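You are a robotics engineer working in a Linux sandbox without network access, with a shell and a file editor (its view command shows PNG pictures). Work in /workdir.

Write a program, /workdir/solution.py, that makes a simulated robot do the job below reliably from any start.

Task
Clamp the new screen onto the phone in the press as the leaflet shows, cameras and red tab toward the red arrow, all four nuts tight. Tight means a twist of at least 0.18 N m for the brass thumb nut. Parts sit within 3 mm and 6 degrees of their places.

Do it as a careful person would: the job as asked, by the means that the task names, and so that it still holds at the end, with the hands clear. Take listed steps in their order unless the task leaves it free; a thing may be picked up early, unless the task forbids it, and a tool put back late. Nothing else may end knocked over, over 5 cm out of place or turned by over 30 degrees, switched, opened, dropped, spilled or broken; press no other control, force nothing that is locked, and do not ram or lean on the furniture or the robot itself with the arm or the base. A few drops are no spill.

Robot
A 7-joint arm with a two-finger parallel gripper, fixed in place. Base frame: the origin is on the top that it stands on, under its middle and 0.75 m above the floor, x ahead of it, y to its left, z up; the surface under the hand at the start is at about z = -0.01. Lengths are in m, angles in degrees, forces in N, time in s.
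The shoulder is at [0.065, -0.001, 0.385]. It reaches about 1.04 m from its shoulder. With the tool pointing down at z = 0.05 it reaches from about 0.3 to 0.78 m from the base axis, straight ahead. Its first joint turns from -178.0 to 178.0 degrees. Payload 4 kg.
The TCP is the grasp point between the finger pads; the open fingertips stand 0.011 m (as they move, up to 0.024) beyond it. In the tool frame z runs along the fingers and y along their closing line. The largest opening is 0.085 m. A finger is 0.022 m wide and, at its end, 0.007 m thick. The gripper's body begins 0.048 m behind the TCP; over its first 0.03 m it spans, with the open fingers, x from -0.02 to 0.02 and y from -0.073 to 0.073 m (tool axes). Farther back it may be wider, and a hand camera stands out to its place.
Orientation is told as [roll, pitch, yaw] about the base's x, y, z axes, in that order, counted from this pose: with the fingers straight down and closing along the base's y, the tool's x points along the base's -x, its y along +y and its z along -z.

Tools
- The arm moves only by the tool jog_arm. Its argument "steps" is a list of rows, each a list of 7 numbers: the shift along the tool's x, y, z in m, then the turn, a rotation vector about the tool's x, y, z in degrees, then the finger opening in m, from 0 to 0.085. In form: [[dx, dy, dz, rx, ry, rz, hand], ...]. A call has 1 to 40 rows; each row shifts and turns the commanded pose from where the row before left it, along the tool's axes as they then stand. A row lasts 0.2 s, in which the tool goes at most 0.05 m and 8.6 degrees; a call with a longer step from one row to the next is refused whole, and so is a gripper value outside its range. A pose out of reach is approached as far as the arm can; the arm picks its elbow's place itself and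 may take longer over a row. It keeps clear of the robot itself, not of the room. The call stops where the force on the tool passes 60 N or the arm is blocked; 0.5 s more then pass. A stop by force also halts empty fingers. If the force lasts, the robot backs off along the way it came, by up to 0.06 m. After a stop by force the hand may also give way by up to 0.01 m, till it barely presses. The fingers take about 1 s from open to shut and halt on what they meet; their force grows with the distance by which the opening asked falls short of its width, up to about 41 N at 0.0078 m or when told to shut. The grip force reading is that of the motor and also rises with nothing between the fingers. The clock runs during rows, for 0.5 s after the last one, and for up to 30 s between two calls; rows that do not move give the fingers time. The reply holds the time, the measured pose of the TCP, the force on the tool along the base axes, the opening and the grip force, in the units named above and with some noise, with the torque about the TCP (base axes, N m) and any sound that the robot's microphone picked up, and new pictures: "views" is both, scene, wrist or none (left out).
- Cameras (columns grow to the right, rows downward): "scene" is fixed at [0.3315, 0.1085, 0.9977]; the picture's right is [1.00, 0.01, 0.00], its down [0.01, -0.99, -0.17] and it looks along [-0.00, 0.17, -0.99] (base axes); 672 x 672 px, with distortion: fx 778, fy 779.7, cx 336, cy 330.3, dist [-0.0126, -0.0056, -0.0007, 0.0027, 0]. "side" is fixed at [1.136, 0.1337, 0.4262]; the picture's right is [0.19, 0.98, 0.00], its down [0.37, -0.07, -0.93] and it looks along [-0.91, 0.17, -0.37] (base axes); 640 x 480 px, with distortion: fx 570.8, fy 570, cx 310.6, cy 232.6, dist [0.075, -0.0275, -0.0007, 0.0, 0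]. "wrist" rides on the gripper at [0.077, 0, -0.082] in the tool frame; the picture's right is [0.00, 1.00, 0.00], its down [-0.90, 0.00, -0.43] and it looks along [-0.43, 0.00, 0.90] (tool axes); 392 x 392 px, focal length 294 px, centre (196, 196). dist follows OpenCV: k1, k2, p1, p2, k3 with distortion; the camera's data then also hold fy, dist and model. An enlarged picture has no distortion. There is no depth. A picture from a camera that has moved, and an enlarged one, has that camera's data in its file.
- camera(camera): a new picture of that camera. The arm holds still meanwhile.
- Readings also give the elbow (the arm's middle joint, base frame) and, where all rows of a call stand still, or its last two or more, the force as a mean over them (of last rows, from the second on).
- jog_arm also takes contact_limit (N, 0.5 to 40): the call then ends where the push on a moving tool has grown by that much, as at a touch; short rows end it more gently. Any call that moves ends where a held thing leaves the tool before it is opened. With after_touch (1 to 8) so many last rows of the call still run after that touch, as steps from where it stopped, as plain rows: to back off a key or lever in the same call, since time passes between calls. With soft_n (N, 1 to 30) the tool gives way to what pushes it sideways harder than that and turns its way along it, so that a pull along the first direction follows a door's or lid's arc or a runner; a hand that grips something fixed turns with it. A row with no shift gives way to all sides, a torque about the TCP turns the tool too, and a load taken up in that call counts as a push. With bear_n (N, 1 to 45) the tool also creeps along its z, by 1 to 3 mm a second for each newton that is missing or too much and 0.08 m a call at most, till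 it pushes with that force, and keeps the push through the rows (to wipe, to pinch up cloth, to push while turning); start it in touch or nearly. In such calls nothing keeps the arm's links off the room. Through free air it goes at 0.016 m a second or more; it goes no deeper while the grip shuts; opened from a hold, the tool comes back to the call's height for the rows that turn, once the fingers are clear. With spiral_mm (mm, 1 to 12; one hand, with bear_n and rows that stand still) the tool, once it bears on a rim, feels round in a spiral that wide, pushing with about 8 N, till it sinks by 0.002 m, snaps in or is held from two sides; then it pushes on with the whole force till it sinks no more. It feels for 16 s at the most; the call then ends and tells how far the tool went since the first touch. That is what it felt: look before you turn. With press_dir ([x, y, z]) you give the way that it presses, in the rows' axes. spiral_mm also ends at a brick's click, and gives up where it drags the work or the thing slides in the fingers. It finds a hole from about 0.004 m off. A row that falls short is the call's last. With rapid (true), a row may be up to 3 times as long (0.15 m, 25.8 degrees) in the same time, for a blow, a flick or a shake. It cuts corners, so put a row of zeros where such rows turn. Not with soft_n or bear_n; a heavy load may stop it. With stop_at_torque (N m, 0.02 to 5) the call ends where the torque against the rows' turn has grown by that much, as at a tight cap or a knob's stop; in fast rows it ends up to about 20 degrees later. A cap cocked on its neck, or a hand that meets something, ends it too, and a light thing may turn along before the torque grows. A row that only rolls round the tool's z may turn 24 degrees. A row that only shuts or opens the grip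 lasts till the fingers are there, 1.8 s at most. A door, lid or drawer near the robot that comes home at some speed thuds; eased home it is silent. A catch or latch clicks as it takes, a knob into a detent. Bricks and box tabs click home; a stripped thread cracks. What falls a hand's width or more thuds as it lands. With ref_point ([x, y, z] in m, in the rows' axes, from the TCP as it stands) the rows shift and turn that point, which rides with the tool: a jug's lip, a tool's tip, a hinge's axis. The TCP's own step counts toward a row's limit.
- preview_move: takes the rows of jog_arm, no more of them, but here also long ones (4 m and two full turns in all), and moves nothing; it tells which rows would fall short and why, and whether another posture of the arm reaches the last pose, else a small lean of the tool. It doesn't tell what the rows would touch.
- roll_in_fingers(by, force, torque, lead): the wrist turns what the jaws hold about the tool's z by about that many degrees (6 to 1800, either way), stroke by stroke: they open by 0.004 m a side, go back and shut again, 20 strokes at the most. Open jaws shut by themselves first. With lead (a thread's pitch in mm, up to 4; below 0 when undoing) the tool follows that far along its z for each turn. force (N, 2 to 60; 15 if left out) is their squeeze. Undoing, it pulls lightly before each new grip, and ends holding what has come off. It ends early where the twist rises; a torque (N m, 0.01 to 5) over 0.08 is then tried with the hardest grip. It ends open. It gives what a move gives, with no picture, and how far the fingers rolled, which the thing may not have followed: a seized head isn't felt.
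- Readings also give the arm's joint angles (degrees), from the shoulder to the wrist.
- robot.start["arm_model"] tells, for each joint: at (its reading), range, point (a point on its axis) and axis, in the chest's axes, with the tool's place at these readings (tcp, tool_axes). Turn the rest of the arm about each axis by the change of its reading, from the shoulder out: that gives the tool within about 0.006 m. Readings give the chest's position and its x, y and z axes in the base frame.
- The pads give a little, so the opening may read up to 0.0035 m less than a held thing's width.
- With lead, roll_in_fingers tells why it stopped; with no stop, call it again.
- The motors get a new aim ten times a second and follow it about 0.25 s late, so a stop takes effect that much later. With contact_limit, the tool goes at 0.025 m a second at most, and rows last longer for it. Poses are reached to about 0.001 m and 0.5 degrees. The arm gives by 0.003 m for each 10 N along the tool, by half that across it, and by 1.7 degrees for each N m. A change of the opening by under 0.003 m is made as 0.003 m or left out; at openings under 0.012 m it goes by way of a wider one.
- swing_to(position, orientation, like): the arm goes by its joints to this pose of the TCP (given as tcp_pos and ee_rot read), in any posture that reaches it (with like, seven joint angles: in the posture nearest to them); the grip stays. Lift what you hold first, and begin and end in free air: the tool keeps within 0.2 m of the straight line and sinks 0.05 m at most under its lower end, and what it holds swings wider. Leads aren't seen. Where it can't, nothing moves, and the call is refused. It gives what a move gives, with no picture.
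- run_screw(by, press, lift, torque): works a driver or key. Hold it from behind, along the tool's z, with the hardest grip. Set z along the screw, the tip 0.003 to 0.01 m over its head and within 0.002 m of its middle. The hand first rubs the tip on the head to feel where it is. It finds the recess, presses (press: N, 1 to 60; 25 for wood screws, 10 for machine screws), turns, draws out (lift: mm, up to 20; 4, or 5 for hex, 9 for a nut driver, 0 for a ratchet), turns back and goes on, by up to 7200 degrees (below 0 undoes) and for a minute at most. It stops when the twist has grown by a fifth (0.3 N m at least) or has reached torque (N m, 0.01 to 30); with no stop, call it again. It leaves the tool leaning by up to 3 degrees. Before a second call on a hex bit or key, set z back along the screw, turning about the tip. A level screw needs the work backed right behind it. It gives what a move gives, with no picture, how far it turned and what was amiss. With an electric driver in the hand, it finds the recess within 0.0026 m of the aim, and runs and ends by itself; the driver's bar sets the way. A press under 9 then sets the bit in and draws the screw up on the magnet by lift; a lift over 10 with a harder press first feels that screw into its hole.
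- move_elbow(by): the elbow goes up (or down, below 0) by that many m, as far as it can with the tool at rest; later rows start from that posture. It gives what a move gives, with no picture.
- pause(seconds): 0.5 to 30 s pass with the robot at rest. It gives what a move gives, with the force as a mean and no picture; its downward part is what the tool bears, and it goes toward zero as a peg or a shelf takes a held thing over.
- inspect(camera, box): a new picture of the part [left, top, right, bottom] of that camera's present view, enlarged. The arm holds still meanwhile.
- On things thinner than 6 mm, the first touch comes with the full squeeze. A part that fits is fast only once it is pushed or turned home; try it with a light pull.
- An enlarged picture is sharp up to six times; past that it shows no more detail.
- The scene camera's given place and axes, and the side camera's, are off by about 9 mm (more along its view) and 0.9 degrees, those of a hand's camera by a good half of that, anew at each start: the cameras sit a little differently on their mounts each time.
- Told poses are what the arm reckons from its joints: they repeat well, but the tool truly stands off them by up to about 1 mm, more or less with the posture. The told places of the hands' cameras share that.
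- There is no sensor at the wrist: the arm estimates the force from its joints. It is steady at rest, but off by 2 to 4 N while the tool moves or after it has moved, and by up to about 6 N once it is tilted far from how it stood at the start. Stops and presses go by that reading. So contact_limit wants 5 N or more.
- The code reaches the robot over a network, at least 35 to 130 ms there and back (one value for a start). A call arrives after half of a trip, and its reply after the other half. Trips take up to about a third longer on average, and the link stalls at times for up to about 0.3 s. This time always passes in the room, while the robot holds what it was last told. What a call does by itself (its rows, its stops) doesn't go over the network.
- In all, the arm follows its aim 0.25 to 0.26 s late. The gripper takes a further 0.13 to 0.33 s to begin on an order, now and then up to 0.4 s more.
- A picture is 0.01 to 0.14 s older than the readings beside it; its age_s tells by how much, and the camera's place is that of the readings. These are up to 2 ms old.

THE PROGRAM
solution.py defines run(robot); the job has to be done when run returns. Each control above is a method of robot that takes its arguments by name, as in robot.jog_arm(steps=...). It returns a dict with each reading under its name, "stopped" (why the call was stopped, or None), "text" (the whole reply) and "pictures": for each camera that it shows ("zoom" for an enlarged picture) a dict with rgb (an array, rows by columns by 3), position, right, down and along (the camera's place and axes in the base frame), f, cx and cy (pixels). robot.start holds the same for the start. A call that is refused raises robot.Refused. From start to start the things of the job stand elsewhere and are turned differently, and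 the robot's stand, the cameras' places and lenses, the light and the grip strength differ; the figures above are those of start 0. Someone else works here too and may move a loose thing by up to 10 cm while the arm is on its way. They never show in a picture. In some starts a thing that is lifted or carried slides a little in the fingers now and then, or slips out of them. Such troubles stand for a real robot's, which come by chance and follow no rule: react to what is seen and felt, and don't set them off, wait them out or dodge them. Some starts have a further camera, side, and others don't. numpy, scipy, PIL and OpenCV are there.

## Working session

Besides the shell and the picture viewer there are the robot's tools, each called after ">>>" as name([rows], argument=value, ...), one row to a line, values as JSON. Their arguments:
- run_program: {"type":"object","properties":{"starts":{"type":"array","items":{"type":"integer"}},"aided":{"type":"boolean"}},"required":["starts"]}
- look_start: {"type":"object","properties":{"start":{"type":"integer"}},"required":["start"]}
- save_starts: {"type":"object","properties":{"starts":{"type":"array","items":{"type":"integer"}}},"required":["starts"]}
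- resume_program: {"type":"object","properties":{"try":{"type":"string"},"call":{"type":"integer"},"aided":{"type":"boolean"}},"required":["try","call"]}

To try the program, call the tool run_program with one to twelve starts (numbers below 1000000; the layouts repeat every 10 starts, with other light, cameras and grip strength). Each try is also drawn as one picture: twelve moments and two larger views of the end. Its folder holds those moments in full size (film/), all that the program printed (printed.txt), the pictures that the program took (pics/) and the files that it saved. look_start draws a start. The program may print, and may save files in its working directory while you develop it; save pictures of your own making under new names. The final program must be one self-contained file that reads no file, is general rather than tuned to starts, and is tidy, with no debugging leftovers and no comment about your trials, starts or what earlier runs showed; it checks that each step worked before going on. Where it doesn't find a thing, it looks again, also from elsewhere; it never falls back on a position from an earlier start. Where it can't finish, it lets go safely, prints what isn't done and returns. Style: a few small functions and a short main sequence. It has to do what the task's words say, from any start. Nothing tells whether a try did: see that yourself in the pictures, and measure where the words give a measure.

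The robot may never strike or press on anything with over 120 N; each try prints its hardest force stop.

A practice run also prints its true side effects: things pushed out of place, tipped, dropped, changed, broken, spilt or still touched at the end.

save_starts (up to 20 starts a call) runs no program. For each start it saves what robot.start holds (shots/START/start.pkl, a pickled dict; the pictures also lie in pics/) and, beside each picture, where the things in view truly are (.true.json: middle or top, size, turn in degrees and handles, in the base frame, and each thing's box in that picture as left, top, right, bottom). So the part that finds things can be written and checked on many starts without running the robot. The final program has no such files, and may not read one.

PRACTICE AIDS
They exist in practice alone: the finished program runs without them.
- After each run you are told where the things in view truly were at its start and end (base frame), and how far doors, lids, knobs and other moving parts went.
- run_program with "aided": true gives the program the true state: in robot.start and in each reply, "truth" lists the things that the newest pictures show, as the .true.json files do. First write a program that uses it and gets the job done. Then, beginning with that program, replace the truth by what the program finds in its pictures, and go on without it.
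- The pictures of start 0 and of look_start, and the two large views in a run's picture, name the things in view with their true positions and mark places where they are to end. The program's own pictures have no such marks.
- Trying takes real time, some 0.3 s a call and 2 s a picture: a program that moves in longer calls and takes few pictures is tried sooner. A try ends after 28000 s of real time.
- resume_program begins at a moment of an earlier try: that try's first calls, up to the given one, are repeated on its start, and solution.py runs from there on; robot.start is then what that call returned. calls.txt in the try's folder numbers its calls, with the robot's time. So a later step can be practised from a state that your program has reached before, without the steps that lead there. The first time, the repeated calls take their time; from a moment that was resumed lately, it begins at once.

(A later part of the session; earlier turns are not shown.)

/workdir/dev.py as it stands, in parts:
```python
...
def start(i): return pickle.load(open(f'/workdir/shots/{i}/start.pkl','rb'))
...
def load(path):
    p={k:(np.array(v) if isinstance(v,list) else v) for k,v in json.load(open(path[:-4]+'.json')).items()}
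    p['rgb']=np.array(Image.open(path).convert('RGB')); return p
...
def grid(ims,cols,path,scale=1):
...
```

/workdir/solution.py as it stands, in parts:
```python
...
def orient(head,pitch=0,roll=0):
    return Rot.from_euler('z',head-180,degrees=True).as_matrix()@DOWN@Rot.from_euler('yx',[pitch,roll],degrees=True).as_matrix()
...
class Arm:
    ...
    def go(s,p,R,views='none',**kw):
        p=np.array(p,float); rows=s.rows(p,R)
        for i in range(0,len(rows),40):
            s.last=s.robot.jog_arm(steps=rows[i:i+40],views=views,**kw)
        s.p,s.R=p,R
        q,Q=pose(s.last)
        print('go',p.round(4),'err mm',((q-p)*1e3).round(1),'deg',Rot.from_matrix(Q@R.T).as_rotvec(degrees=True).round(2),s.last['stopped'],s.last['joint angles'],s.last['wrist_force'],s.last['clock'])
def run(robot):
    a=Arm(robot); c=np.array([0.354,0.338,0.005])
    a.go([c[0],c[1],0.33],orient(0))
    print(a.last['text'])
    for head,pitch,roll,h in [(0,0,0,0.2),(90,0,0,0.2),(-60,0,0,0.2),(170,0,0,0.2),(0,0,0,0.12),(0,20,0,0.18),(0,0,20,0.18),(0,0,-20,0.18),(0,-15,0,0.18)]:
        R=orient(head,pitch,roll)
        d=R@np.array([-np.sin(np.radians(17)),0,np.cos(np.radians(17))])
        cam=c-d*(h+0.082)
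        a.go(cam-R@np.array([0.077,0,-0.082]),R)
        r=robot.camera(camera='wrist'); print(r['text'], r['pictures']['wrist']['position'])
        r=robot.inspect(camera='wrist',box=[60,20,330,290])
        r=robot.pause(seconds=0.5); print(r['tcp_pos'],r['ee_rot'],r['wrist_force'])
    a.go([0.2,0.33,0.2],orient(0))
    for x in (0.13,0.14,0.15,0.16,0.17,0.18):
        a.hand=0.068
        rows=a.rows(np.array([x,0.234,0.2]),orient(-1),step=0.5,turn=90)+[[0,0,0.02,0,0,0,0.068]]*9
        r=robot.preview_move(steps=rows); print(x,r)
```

View /workdir/v/a.png

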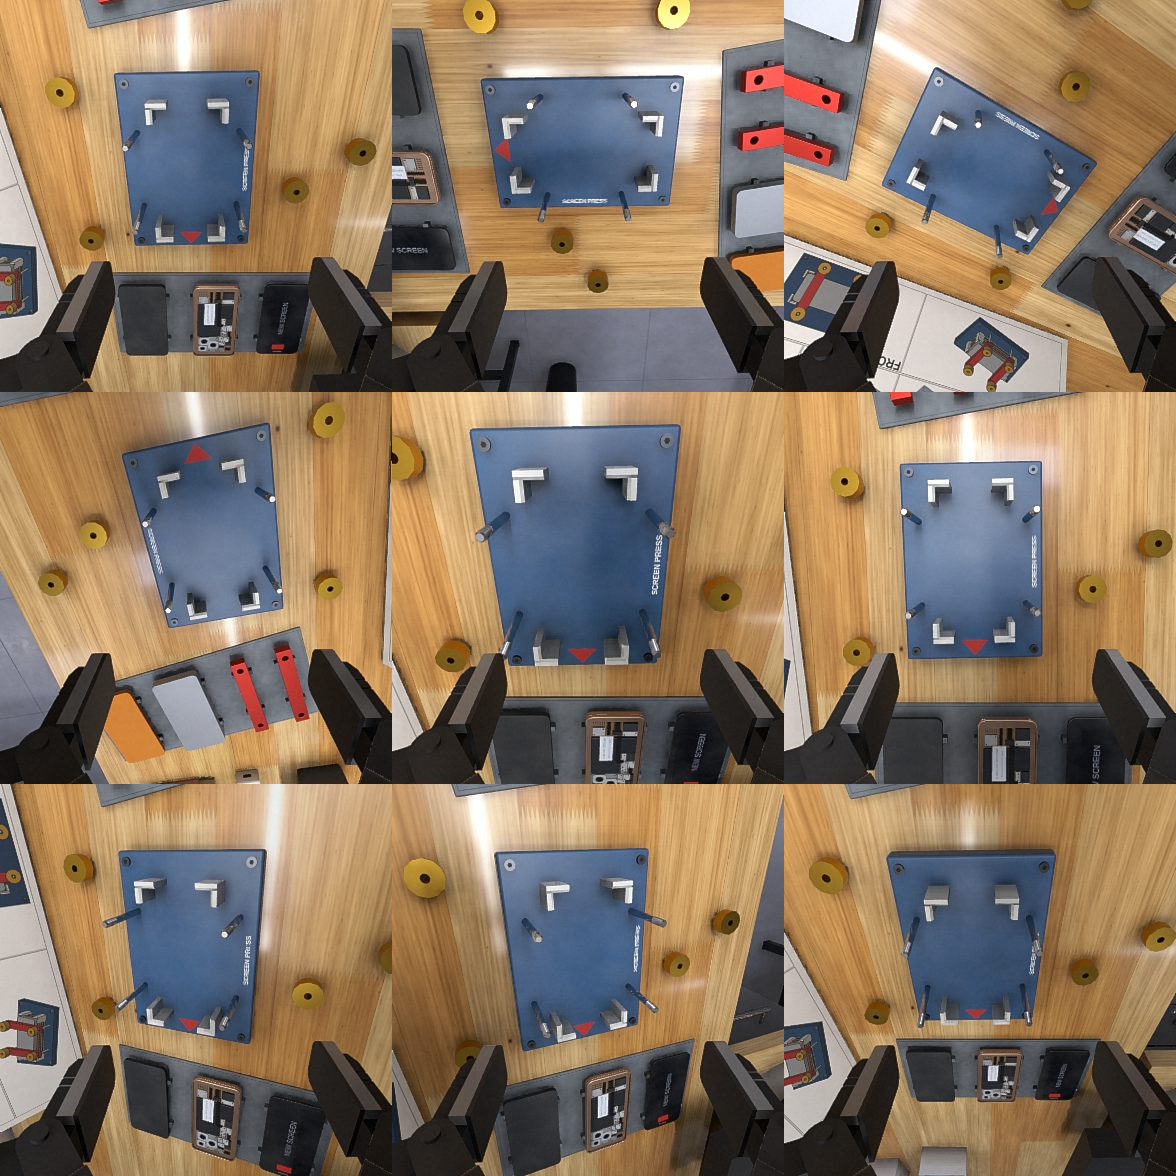

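View /workdir/v/b.png

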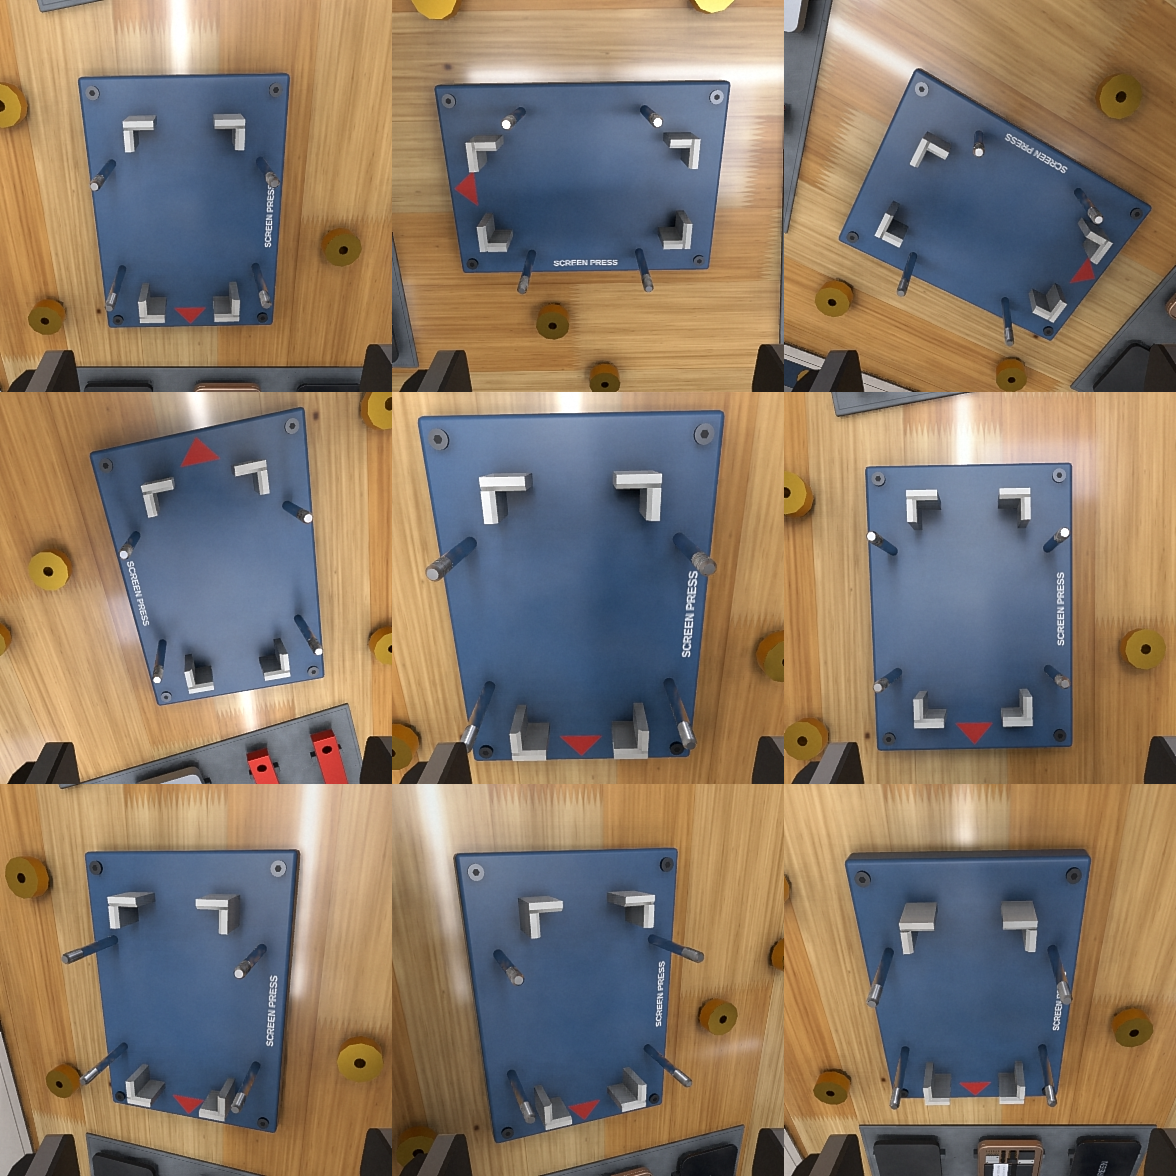

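```bash
cd /workdir; python3 - <<'EOF'
s=open('solution.py').read()
s=s[:s.index('def run(robot)')]
open('arm0.py','w').write(s)
s+='''
def zoom(robot,P,size):
    p=robot.camera(camera='wrist')['pictures']['wrist'] if not hasattr(zoom,'p') or zoom.p is None else zoom.p
    zoom.p=p
    d=np.array(P)-p['position']; z=d@p['along']
    u=p['cx']+p['f']*(d@p['right'])/z; v=p['cy']+p['f']*(d@p['down'])/z
    h=max(33,size/2*p['f']/z)
    u=np.clip(u,h,392-h);v=np.clip(v,h,392-h)
    robot.inspect(camera='wrist',box=[int(u-h),int(v-h),int(u+h),int(v+h)])
def run(robot):
    a=Arm(robot); c=np.array([0.354,0.338,0.005])
    a.go([c[0],c[1],0.33],orient(0))
    for head,pitch,roll,h in [(0,15,0,0.2),(90,0,0,0.18),(170,0,0,0.18),(-70,0,0,0.18),(0,0,25,0.18),(0,-20,0,0.18)]:
        R=orient(head,pitch,roll)
        d=R@np.array([-np.sin(np.radians(17)),0,np.cos(np.radians(17))])
        cam=c-d*(h+0.082)
        a.go(cam-R@np.array([0.077,0,-0.082]),R)
        robot.pause(seconds=1.5); zoom.p=None
        for sx,sy in [(1,1),(-1,1),(-1,-1),(1,-1)]:
            zoom(robot,c+[sx*0.06,sy*0.036,0.025],0.095)
'''
open('solution.py','w').write(s)
EOF
```

```text
(no output)
```

>>> run_program(starts=[0])

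```text
start 0: the program ran to its end; ended at 38 s after 43 calls; force stops 0; side effects: none; picture: runs/004_start0/film.png
truly, at the start (base frame, m): black rubber cushion middle [0.134, 0.414, 0.003], turned -1.0 degrees; screenless phone middle [0.132, 0.322, 0.004], turned -1.0 degrees; new screen middle [0.13, 0.234, 0.002], turned -1.0 degrees; orange silicone pad middle [0.58, 0.198, 0.003], turned 9.0 degrees; pressure plate middle [0.566, 0.285, 0.005], turned 9.0 degrees; red clamp bar middle [0.553, 0.364, 0.005], turned 9.0 degrees; red clamp bar middle [0.545, 0.418, 0.005], turned 9.0 degrees; brass thumb nut middle [0.263, 0.461, -0.002], turned 42.0 degrees; brass thumb nut middle [0.419, 0.463, -0.002], turned -123.0 degrees; brass thumb nut middle [0.359, 0.181, -0.002], turned -174.0 degrees; brass thumb nut middle [0.318, 0.24, -0.002], turned -26.0 degrees; grey phone mat middle [0.132, 0.324, -0.005], turned -1.0 degrees; screen press leaflet middle [0.327, 0.619, 0.123], turned 2.0 degrees
truly, at the end (base frame, m): black rubber cushion middle [0.134, 0.414, 0.003], turned -1.0 degrees; screenless phone middle [0.132, 0.322, 0.004], turned -1.0 degrees; new screen middle [0.13, 0.234, 0.002], turned -1.0 degrees; orange silicone pad middle [0.58, 0.198, 0.003], turned 9.0 degrees; pressure plate middle [0.566, 0.285, 0.005], turned 9.0 degrees; red clamp bar middle [0.553, 0.364, 0.005], turned 9.0 degrees; red clamp bar middle [0.545, 0.418, 0.005], turned 9.0 degrees; brass thumb nut middle [0.263, 0.461, -0.002], turned 42.0 degrees; brass thumb nut middle [0.419, 0.463, -0.002], turned -123.0 degrees; brass thumb nut middle [0.359, 0.181, -0.002], turned -174.0 degrees; brass thumb nut middle [0.318, 0.24, -0.002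], turned -26.0 degrees; grey press parts mat middle [0.563, 0.301, -0.005], turned 9.0 degrees; screen press leaflet middle [0.327, 0.619, 0.123], turned 2.0 degrees; grey phone mat middle [0.132, 0.324, -0.005], turned -1.0 degrees; wall charger middle [0.747, 0.342, 0.001], turned 0.0 degrees; return label middle [0.75, 0.434, 0.043], turned 0.0 degrees
go [0.354 0.338 0.33 ] err mm [ 0.2 -0.1 -0.7] deg [ 0.2  0.1 -0.1] None [75.6, 25.6, 39.6, 93.5, -17.7, 67.1, -32.0] [-1.0, 0.0, -1.1] 5.2
go [0.3107 0.338  0.1877] err mm [-0.1  0.2 -0.9] deg [-0.19  0.3  -0.25] None [90.3, 33.7, 38.4, 118.2, -16.7, 27.3, -44.1] [0.9, 0.3, -0.5] 6.5
go [0.354  0.3376 0.1736] err mm [-0.5  0.6 -1.5] deg [ 0.1 -0.  -0.1] None [47.2, 36.2, -2.3, 104.4, 2.0, 39.3, 39.2] [-0.2, 0.9, -2.1] 12.2
go [0.3544 0.3379 0.1736] err mm [-0.7 -0.3 -0.7] deg [ 0.28 -0.15  0.1 ] None [32.5, 38.8, -24.4, 104.1, 22.8, 41.6, 100.8] [1.5, 1.9, -1.4] 17.3
go [0.3539 0.3384 0.1736] err mm [ 0.  -0.8 -1.4] deg [ 0.13 -0.06 -0.1 ] None [76.2, 41.4, 41.9, 105.8, -37.1, 47.2, -85.2] [-0.2, 1.0, -0.8] 26.4
go [0.3536 0.2668 0.1578] err mm [-0.7 -0.6 -0.5] deg [-0.   0.1  0.3] None [2.8, 37.3, -29.6, 128.8, -37.0, 8.4, 11.1] [0.8, 0.9, 0.8] 31.7
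go [0.4113 0.338  0.1635] err mm [-0.7 -1.  -1.4] deg [ 0.09 -0.   -0.13] None [35.7, 50.5, -1.1, 78.9, -11.9, 67.2, -30.4] [-0.3, 0.3, 0.3] 35.7
```

```bash
cd /workdir; python3 -c "
from dev import *
import glob
grid([load(f)['rgb'] for f in sorted(glob.glob('runs/004_start0/pics/*zoom.png'))][:12],4,'v/a.png')
grid([load(f)['rgb'] for f in sorted(glob.glob('runs/004_start0/pics/*zoom.png'))][12:],4,'v/b.png')
"
```

```text
(no output)
```

View /workdir/v/a.png

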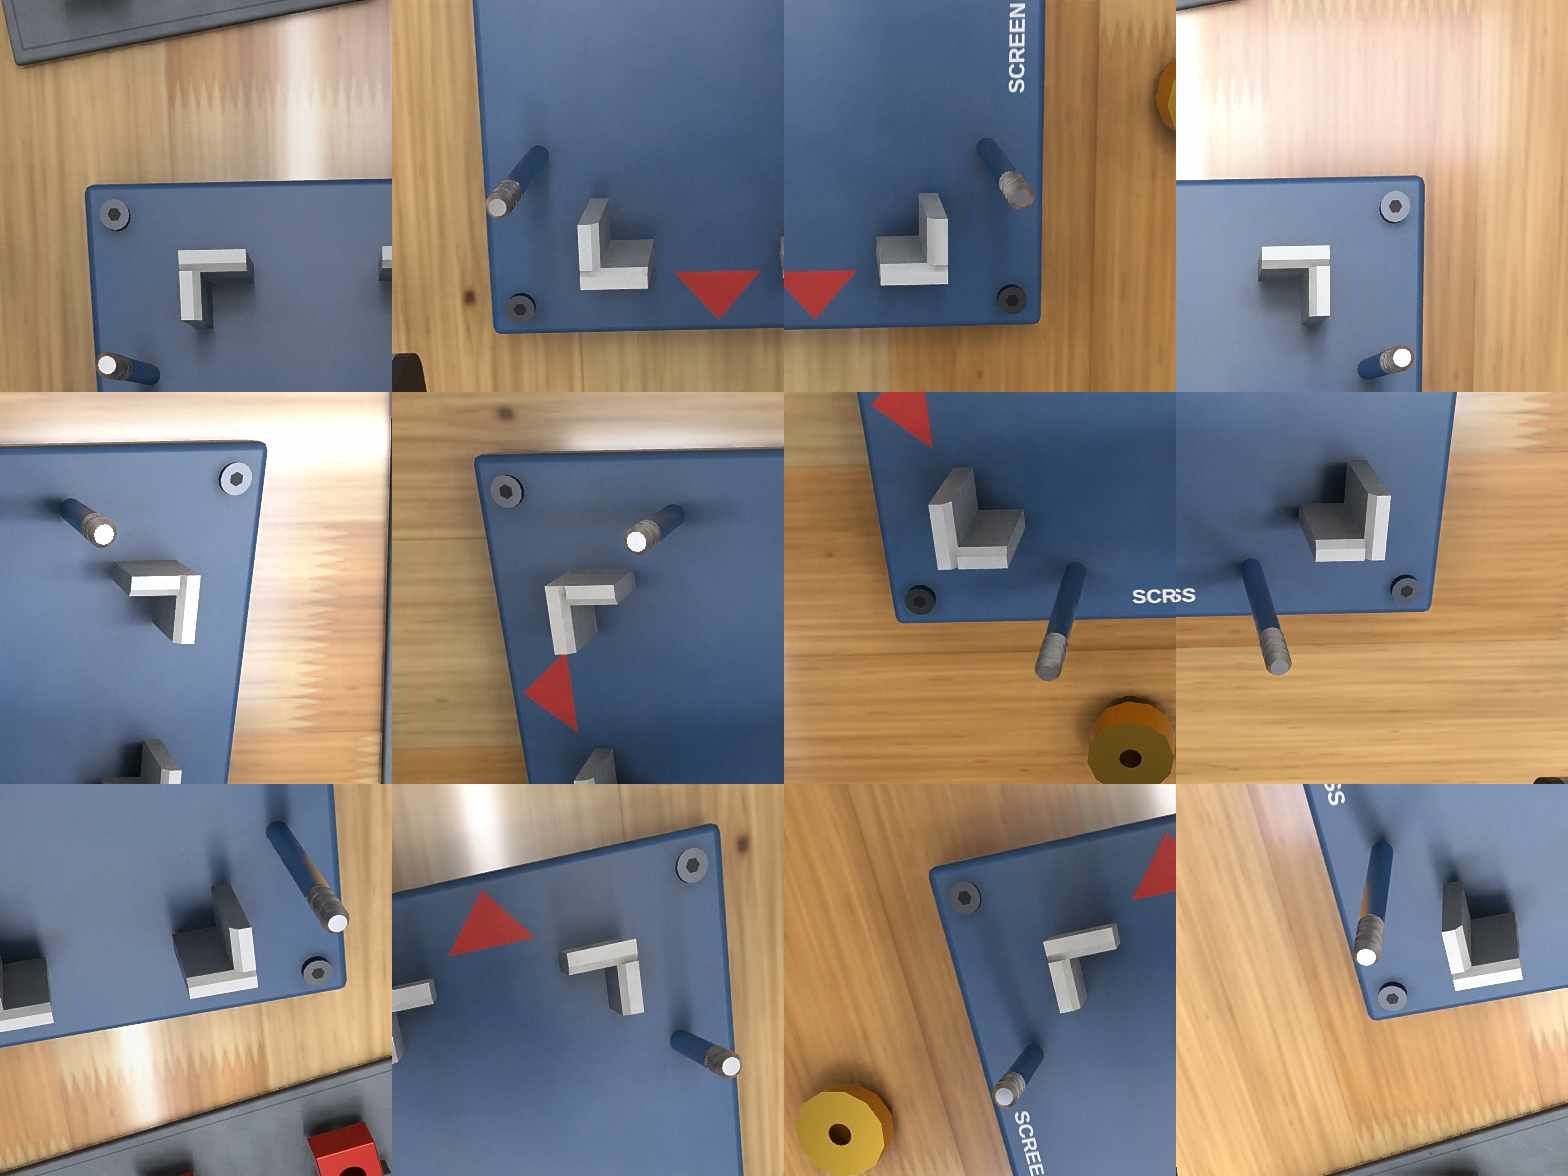

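View /workdir/v/b.png

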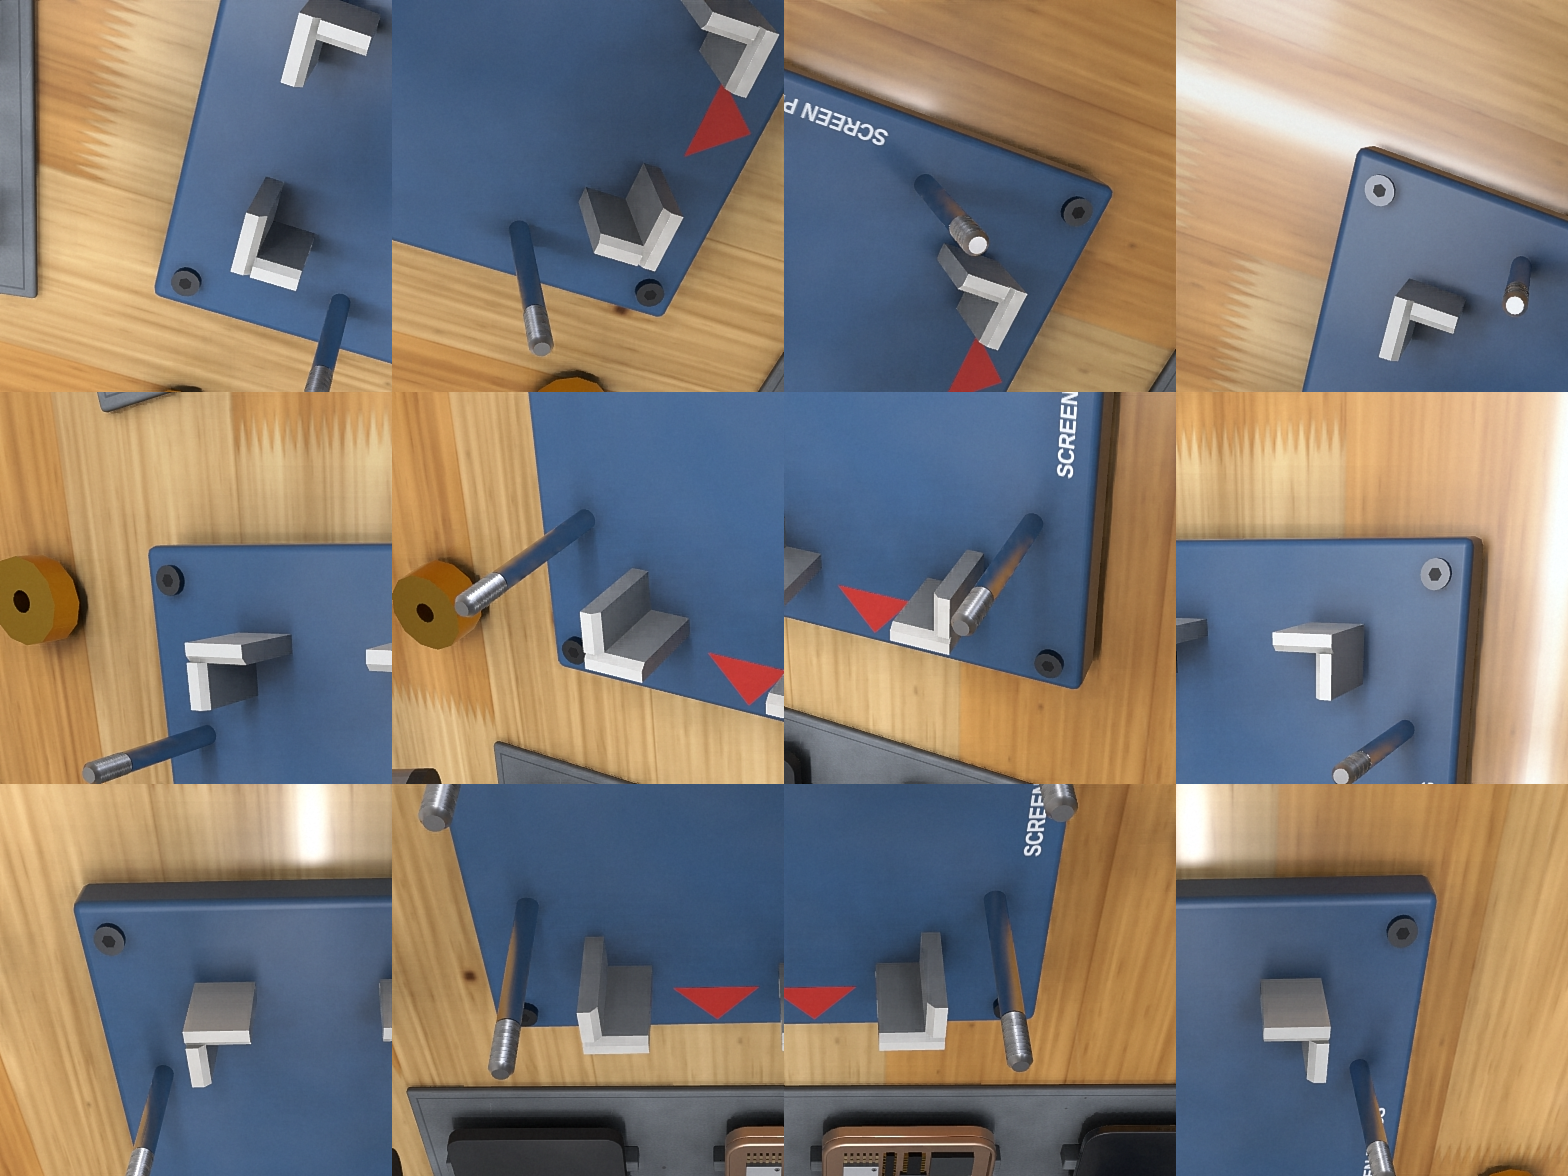

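```bash
cd /workdir; cat > ba0.py <<'EOF'
from dev import *
import glob
from scipy.optimize import least_squares
from scipy.spatial.transform import Rotation as Rot
F=[load(f) for f in sorted(glob.glob('runs/004_start0/pics/*zoom.png'))]
raw={0:dict(screw=(115,214),stud=(107,365),guide=(178,250)),1:dict(screw=(520,307),stud=(498,207),guide=(581,290),tp=(676,271),tm=(759,270),tip=(719,319),inner=(608,238)),2:dict(screw=(1012,299),stud=(1021,197),guide=(947,284),inner=(919,235)),3:dict(screw=(1395,207),stud=(1402,357),guide=(1330,245)),
4:dict(screw=(235,479),stud=(103,535),guide=(200,575)),5:dict(screw=(506,491),stud=(636,541),guide=(545,587)),6:dict(screw=(920,600),stud=(1048,671),guide=(937,569),tip=(871,405),tm=(933,448),inner=(975,508)),7:dict(screw=(1406,589),stud=(1279,667),guide=(1385,559)),
8:dict(screw=(317,971),stud=(337,923),guide=(258,987)),9:dict(screw=(692,865),stud=(731,1067),guide=(637,939),tip=(483,891),tp=(535,938),tm=(449,956)),10:dict(screw=(964,898),stud=(1004,1097),guide=(1043,942)),11:dict(screw=(1392,998),stud=(1366,957),guide=(1454,991)),
12:dict(screw=(186,282),guide=(231,271)),13:dict(screw=(650,293),stud=(542,348),guide=(654,270),inner=(627,200)),14:dict(screw=(1076,211),stud=(978,245),guide=(1027,293)),15:dict(screw=(1380,190),stud=(1515,305),guide=(1394,296)),
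16:dict(screw=(169,579),stud=(90,774),guide=(185,643)),17:dict(stud=(462,606),guide=(585,668),tp=(709,654),tip=(749,706),inner=(649,610)),18:dict(screw=(1048,664),stud=(961,629),guide=(948,655),tp=(839,586),tip=(875,633)),19:dict(screw=(1435,574),stud=(1341,776),guide=(1333,635)),
20:dict(screw=(109,939),guide=(183,1031)),21:dict(stud=(501,1074),guide=(583,1054),tp=(674,988),tm=(759,987),tip=(718,1019),inner=(606,965)),22:dict(stud=(1021,1066),guide=(945,1049)),23:dict(screw=(1403,931),guide=(1331,1027))}
Q=[(1,1),(-1,1),(-1,-1),(1,-1)]
obs=[(k,n,np.array(uv)%392) for k,d in raw.items() for n,uv in d.items()]
def res(x):
    t,r=x[:3]/1e3,x[3:6]; c=x[6:9]/1e3; Rz=Rot.from_euler('z',x[9],degrees=True).as_matrix(); m=x[10:]/1e3
    out=[]
    for k,n,uv in obs:
        s=np.array([*Q[k%4],1]); p=F[k]
        P={'screw':s*m[0:3],'stud':s*m[3:6],'guide':s*m[6:9],'inner':s*[m[9],m[10],0],'tp':[-m[11],m[12],0],'tm':[-m[11],-m[12],0],'tip':[-m[13],0,0]}[n]
        M=np.array([p['right'],p['down'],p['along']])
        q=Rot.from_rotvec(r,degrees=True).apply(M@(c+Rz@P-p['position'])-t)
        out+=list(p['f']*q[:2]/q[2]+[p['cx'],p['cy']]-uv)
    return np.array(out)
x0=np.array([0,0,0,0,0,0,354,338,5,0,82,55,2,40,48,56,68,35,28,63,30,72,11,86.])
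s=least_squares(res,x0,loss='soft_l1')
np.set_printoptions(suppress=True,precision=2,linewidth=150)
print(s.x[:10]);print(s.x[10:]);print(np.std(s.fun))
print(np.sqrt(np.diag(np.linalg.inv(s.jac.T@s.jac)))*np.std(s.fun))
for v in range(6): print(v,np.mean([s.fun[2*i:2*i+2] for i,o in enumerate(obs) if o[0]//4==v],0))
EOF
python3 ba0.py
```

```text
[ -6.85  -3.55 -10.05  -0.52  -0.24  -0.96 344.14 350.25   6.75   0.17]
[80.74 54.85  1.13 37.83 47.78 52.9  67.16 34.33 25.55 62.23 29.48 71.62 11.64 85.65]
0.8917809900170038
[0.41 0.55 3.36 0.06 0.1  0.19 0.13 0.15 0.23 0.21 0.99 0.67 0.27 0.46 0.58 0.7  0.82 0.42 0.4  0.78 0.4  0.88 0.18 1.04]
0 [0.19 0.35]
1 [0.59 0.95]
2 [ 0.   -0.81]
3 [-0.46  0.09]
4 [ 0.06 -0.64]
5 [-0.58  0.38]
```

```bash
cd /workdir; cat > arm1.py <<'EOF'
import numpy as np, pickle
from scipy.spatial.transform import Rotation as Rot
np.set_printoptions(suppress=True,precision=4,linewidth=160)
DOWN=np.diag([-1.,1,-1])
def wrap(a): return (a+180)%360-180
def Rz(a): return Rot.from_euler('z',a,degrees=True).as_matrix()
def pose(r): return np.array(r['tcp_pos']), Rot.from_euler('xyz',r['ee_rot'],degrees=True).as_matrix()@DOWN
def orient(head,pitch=0,roll=0):
    return Rz(head-180)@DOWN@Rot.from_euler('yx',[pitch,roll],degrees=True).as_matrix()
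def heading(R): return np.degrees(np.arctan2(R[1,0],R[0,0]))
def ext(w): return 0.011-0.044+np.sqrt(0.0575**2-(0.037-(0.085-w)/2)**2)
class Arm:
    def __init__(s,robot):
        s.robot=robot; s.last=robot.start; s.hand=0.085
    @property
    def p(s): return pose(s.last)[0]
    @property
    def R(s): return pose(s.last)[1]
    def rows(s,p,R,step=0.04,turn=8):
        az=lambda q: np.degrees(np.arctan2(q[1],q[0]-0.06))
        ps,Rs=pose(s.last)
        h0,h1=heading(Rs),heading(R)
        dh=wrap(h1-az(p))-wrap(h0-az(ps))+az(p)-az(ps)
        rest=Rot.from_matrix((Rz(dh)@Rs).T@R).as_rotvec()
        n=int(max(1,np.ceil(np.linalg.norm(p-ps)/step),np.ceil((abs(dh)+np.degrees(np.linalg.norm(rest)))/turn)))
        out=[];p0,R0=ps,Rs
        for k in range(1,n+1):
            pk=ps+(p-ps)*k/n; Rk=Rz(dh*k/n)@Rs@Rot.from_rotvec(rest*k/n).as_matrix()
            out.append([*(R0.T@(pk-p0)),*Rot.from_matrix(R0.T@Rk).as_rotvec(degrees=True),s.hand]); p0,R0=pk,Rk
        return [[float(x) for x in r] for r in out]
    def show(s,tag,p=None,R=None):
        q,Q=pose(s.last); r=s.last
        e='' if p is None else f"err {((q-p)*1e3).round(1)} {Rot.from_matrix(Q@R.T).as_rotvec(degrees=True).round(1)}"
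        print(tag,q,e,'F',r['wrist_force'],'T',r['ft_torque'],'w',r['width'],r['gripper_force'],'t',r['clock'],r['stopped'] or '',{k:v for k,v in r.items() if k not in ('stopped','text','clock','tcp_pos','ee_rot','wrist_force','ft_torque','width','gripper_force','joint angles','elbow','chest position','chest axes','pictures','truth',"joints allow a turn about the tool's z of")} or '')
    def go(s,p,R,views='none',step=0.04,still=0,**kw):
        p=np.array(p,float); rows=s.rows(p,R,step)+[[0,0,0,0,0,0,s.hand]]*still
        for i in range(0,len(rows),40):
            s.last=s.robot.jog_arm(steps=rows[i:i+40],views=views,**kw)
        s.show('go',p,R)
    def grip(s,w,views='none'):
        s.hand=w; s.last=s.robot.jog_arm(steps=[[0,0,0,0,0,0,w]],views=views); s.show('grip')
    def pause(s,t=0.5):
        s.last=s.robot.pause(seconds=t); s.show('pause')
EOF
cat arm1.py - > solution.py <<'EOF'
def run(robot):
    a=Arm(robot); c=np.array([0.3441,0.35025,0.006]); yaw=0.17
    T={}
    for t in robot.start['truth']: T.setdefault(t['name'],[]).append(t)
    up=lambda p,z: np.array([p[0],p[1],z])
    a.go(up(c,0.33),orient(0))
    a.hand=0.058
    for i in range(4): a.go(up(c,0.06),orient(0),still=2)
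    a.go(up(c,0.0),orient(0),contact_limit=6,step=0.01); print(a.last['text']); a.pause()
    a.go(up(c,0.04),orient(0)); a.grip(0.0)
    a.go(up(c,0.0),orient(0),contact_limit=6,step=0.002); a.pause()
    a.go(up(c,0.04),orient(0)); a.grip(0.085)
    a.go(up(c,0.0),orient(0),contact_limit=6,step=0.002); a.pause()
    a.go(up(c,0.12),orient(0))
    level=c[2]
    for name,th in [('black rubber cushion',0.005),('screenless phone',0.007),('new screen',0.003),('orange silicone pad',0.006),('pressure plate',0.01)]:
        t=T[name][0]; p=np.array(t['centre']); h=t['yaw']; z=0-0.001+ext(0.058)
        a.hand=0.074
        if name=='new screen':
            off=Rz(h)@[0.022,0,0]; q=np.array(T['screenless phone'][0]['centre'])
            a.go(up(p+off,0.14),orient(h)); a.go(up(p+off,0.05),orient(h)); a.go(up(p+off,z),orient(h),contact_limit=8)
            a.grip(0.0); a.go(up(p+off,z+0.015),orient(h),step=0.01); a.go(up(q+off,z+0.015),orient(h),step=0.02); a.go(up(q+off,z),orient(h),contact_limit=6)
            a.grip(0.074); a.go(up(q+off,z+0.02),orient(h)); p=q
            a.go(up(p,0.05),orient(h))
        else:
            a.go(up(p,0.12),orient(h)); a.go(up(p,0.05),orient(h),views='wrist')
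        a.go(up(p,z),orient(h),contact_limit=8); a.go(up(p,z),orient(h))
        a.grip(0.0,views='wrist')
        a.go(up(p,0.1),orient(h),step=0.02,views='wrist')
        a.go(up(c,0.1),orient(yaw),step=0.03)
        a.go(up(c,c[2]+0.03+z),orient(yaw),still=2);a.go(up(c,c[2]+0.03+z),orient(yaw),still=2,views='wrist')
        a.go(up(c,level+z-0.003),orient(yaw),contact_limit=6,step=0.003); a.pause()
        robot.inspect(camera='side',box=[300,240,420,330])
        a.grip(0.066)
        a.go(up(c,0.12),orient(yaw),views='wrist')
        level+=th
    for t,sx in zip(T['red clamp bar'],(1,-1)):
        p=np.array(t['centre']); h=t['yaw']; z=0.001+ext(0.018); a.hand=0.036
        a.go(up(p,0.12),orient(h)); a.go(up(p,0.05),orient(h),views='wrist')
        a.go(up(p,z),orient(h),contact_limit=8); a.go(up(p,z),orient(h))
        a.grip(0.0,views='wrist')
        a.go(up(p,0.1),orient(h),step=0.02,views='wrist')
        q=c+Rz(yaw)@[sx*0.038,0,0]
        a.go(up(q,0.1),orient(yaw+90),step=0.03)
        a.go(up(q,c[2]+0.057+z),orient(yaw+90),still=2);a.go(up(q,c[2]+0.057+z),orient(yaw+90),still=2,views='wrist')
        a.go(up(q,level+z-0.003),orient(yaw+90),contact_limit=6,step=0.003); a.pause()
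        robot.inspect(camera='side',box=[300,240,420,330])
        a.grip(0.03)
        a.go(up(q,0.12),orient(yaw+90),views='wrist')
EOF
```

```text
(no output)
```

>>> run_program(starts=[0], aided=true)

```text
start 0: the program ran to its end; ended at 175 s after 122 calls; force stops 0; side effects: none; picture: runs/005_start0/film.png
truly, at the start (base frame, m): black rubber cushion middle [0.134, 0.414, 0.003], turned -1.0 degrees; screenless phone middle [0.132, 0.322, 0.004], turned -1.0 degrees; new screen middle [0.13, 0.234, 0.002], turned -1.0 degrees; orange silicone pad middle [0.58, 0.198, 0.003], turned 9.0 degrees; pressure plate middle [0.566, 0.285, 0.005], turned 9.0 degrees; red clamp bar middle [0.553, 0.364, 0.005], turned 9.0 degrees; red clamp bar middle [0.545, 0.418, 0.005], turned 9.0 degrees; brass thumb nut middle [0.263, 0.461, -0.002], turned 42.0 degrees; brass thumb nut middle [0.419, 0.463, -0.002], turned -123.0 degrees; brass thumb nut middle [0.359, 0.181, -0.002], turned -174.0 degrees; brass thumb nut middle [0.318, 0.24, -0.002], turned -26.0 degrees; grey phone mat middle [0.132, 0.324, -0.005], turned -1.0 degrees; screen press leaflet middle [0.327, 0.619, 0.123], turned 2.0 degrees
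truly, at the end (base frame, m): black rubber cushion middle [0.345, 0.35, 0.008], turned 0.0 degrees; screenless phone middle [0.345, 0.35, 0.014], turned 0.0 degrees; new screen middle [0.345, 0.35, 0.019], turned 0.0 degrees; orange silicone pad middle [0.345, 0.35, 0.024], turned 0.0 degrees; pressure plate middle [0.345, 0.35, 0.032], turned 0.0 degrees; red clamp bar middle [0.383, 0.351, 0.042], turned 90.0 degrees; red clamp bar middle [0.306, 0.35, 0.042], turned 90.0 degrees; brass thumb nut middle [0.263, 0.461, -0.002], turned 42.0 degrees; brass thumb nut middle [0.419, 0.463, -0.002], turned -123.0 degrees; brass thumb nut middle [0.359, 0.181, -0.002], turned -174.0 degrees; brass thumb nut middle [0.318, 0.24, -0.002], turned -26.0 degrees; grey phone mat middle [0.132, 0.324, -0.005], turned -1.0 degrees; screen press leaflet middle [0.327, 0.619, 0.123], turned 2.0 degrees; grey press parts mat middle [0.563, 0.301, -0.005], turned 9.0 degrees; wall charger middle [0.747, 0.342, 0.001], turned 0.0 degrees
e tool changed by as much as was asked; the commanded pose now lies on the row's line, as far along as the tool got"}
pause [0.3823 0.3504 0.0705]  F [1.5, 0.5, -1.5] T [-0.37, 0.06, -0.04] w 0.018 40.8 t 152.0  {'mean force': [1.54, 0.62, -1.42]}
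grip [0.3824 0.3504 0.0706]  F [1.6, 0.7, -0.9] T [-0.36, 0.06, -0.04] w 0.03 0.0 t 153.3  {'mean force': [1.53, 0.64, -1.07]}
go [0.3811 0.3503 0.1204] err [-1.  -0.1  0.4] [-0.1 -0.2 -0.1] F [0.1, -0.8, -0.4] T [-0.14, 0.08, 0.03] w 0.03 0.1 t 154.3  
go [0.5451 0.4184 0.1195] err [ 0.1  0.4 -0.5] [-0.2  0.3  0.3] F [0.8, -1.2, -0.4] T [-0.04, 0.3, -0.25] w 0.036 0.1 t 157.1  
go [0.5456 0.4177 0.0503] err [ 0.6 -0.3  0.3] [ 0.  -0.1 -0.1] F [0.5, 0.0, -0.8] T [-0.31, 0.08, 0.09] w 0.036 0.0 t 158.2  
go [0.5454 0.4184 0.0255] err [0.4 0.4 0.1] [ 0.1 -0.1 -0.1] F [1.5, 0.9, 0.0] T [-0.39, 0.14, 0.11] w 0.036 0.1 t 159.8  
go [0.5452 0.4186 0.0254] err [0.2 0.6 0. ] [ 0.1 -0.1 -0.1] F [1.4, 0.9, -0.1] T [-0.39, 0.13, 0.11] w 0.036 0.0 t 160.5  
grip [0.5449 0.4184 0.0254]  F [0.6, 1.1, 0.5] T [-0.39, 0.15, 0.01] w 0.018 40.7 t 161.9  {'mean force': [0.93, 1.01, 0.12]}
go [0.5447 0.4178 0.1002] err [-0.3 -0.2  0.2] [ 0.  -0.1 -0.1] F [1.6, 0.4, -1.2] T [-0.15, 0.18, -0.12] w 0.018 41.1 t 163.3  
go [0.3071 0.3503 0.1008] err [1.  0.2 0.8] [0.1 0.3 0.1] F [2.6, 0.5, -1.9] T [-0.17, 0.26, -0.14] w 0.018 40.4 t 166.1  
go [0.3055 0.3491 0.0884] err [-0.6 -1.   0. ] [0. 0. 0.] F [1.2, 0.4, 0.5] T [-0.03, 0.03, -0.14] w 0.018 40.8 t 167.2  {'mean force': [1.35, 0.47, 0.24]}
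go [0.3067 0.3501 0.0881] err [ 0.6 -0.  -0.3] [0. 0. 0.] F [1.1, 0.3, 0.3] T [-0.02, 0.1, -0.1] w 0.018 41.0 t 168.4  {'mean force': [1.07, 0.3, 0.23]}
go [0.3061 0.3503 0.0619] err [-0.   0.2  2.5] [ 0.1 -0.1  0. ] F [1.7, -0.1, 3.0] T [0.18, 0.2, -0.08] w 0.018 40.3 t 171.2 stopped in row 10: the force on the tool changed by as much as was asked; the commanded pose now lies on the row's line, as far along as the tool got {'stopped in row 10': "the force on the tool changed by as much as was asked; the commanded pose now lies on the row's line, as far along as the tool got"}
pause [0.3061 0.3503 0.0619]  F [1.6, 0.0, 2.9] T [0.17, 0.2, -0.08] w 0.018 41.0 t 172.3  {'mean force': [1.64, -0.22, 2.72]}
grip [0.3061 0.3503 0.0618]  F [1.4, -0.1, 1.2] T [0.01, 0.27, -0.04] w 0.03 0.1 t 173.7  {'mean force': [1.45, -0.1, 1.58]}
go [0.3053 0.3497 0.1199] err [-0.8 -0.4 -0.1] [ 0.1 -0.1  0. ] F [1.3, 1.5, -1.6] T [-0.55, 0.29, -0.1] w 0.03 0.1 t 174.7
```

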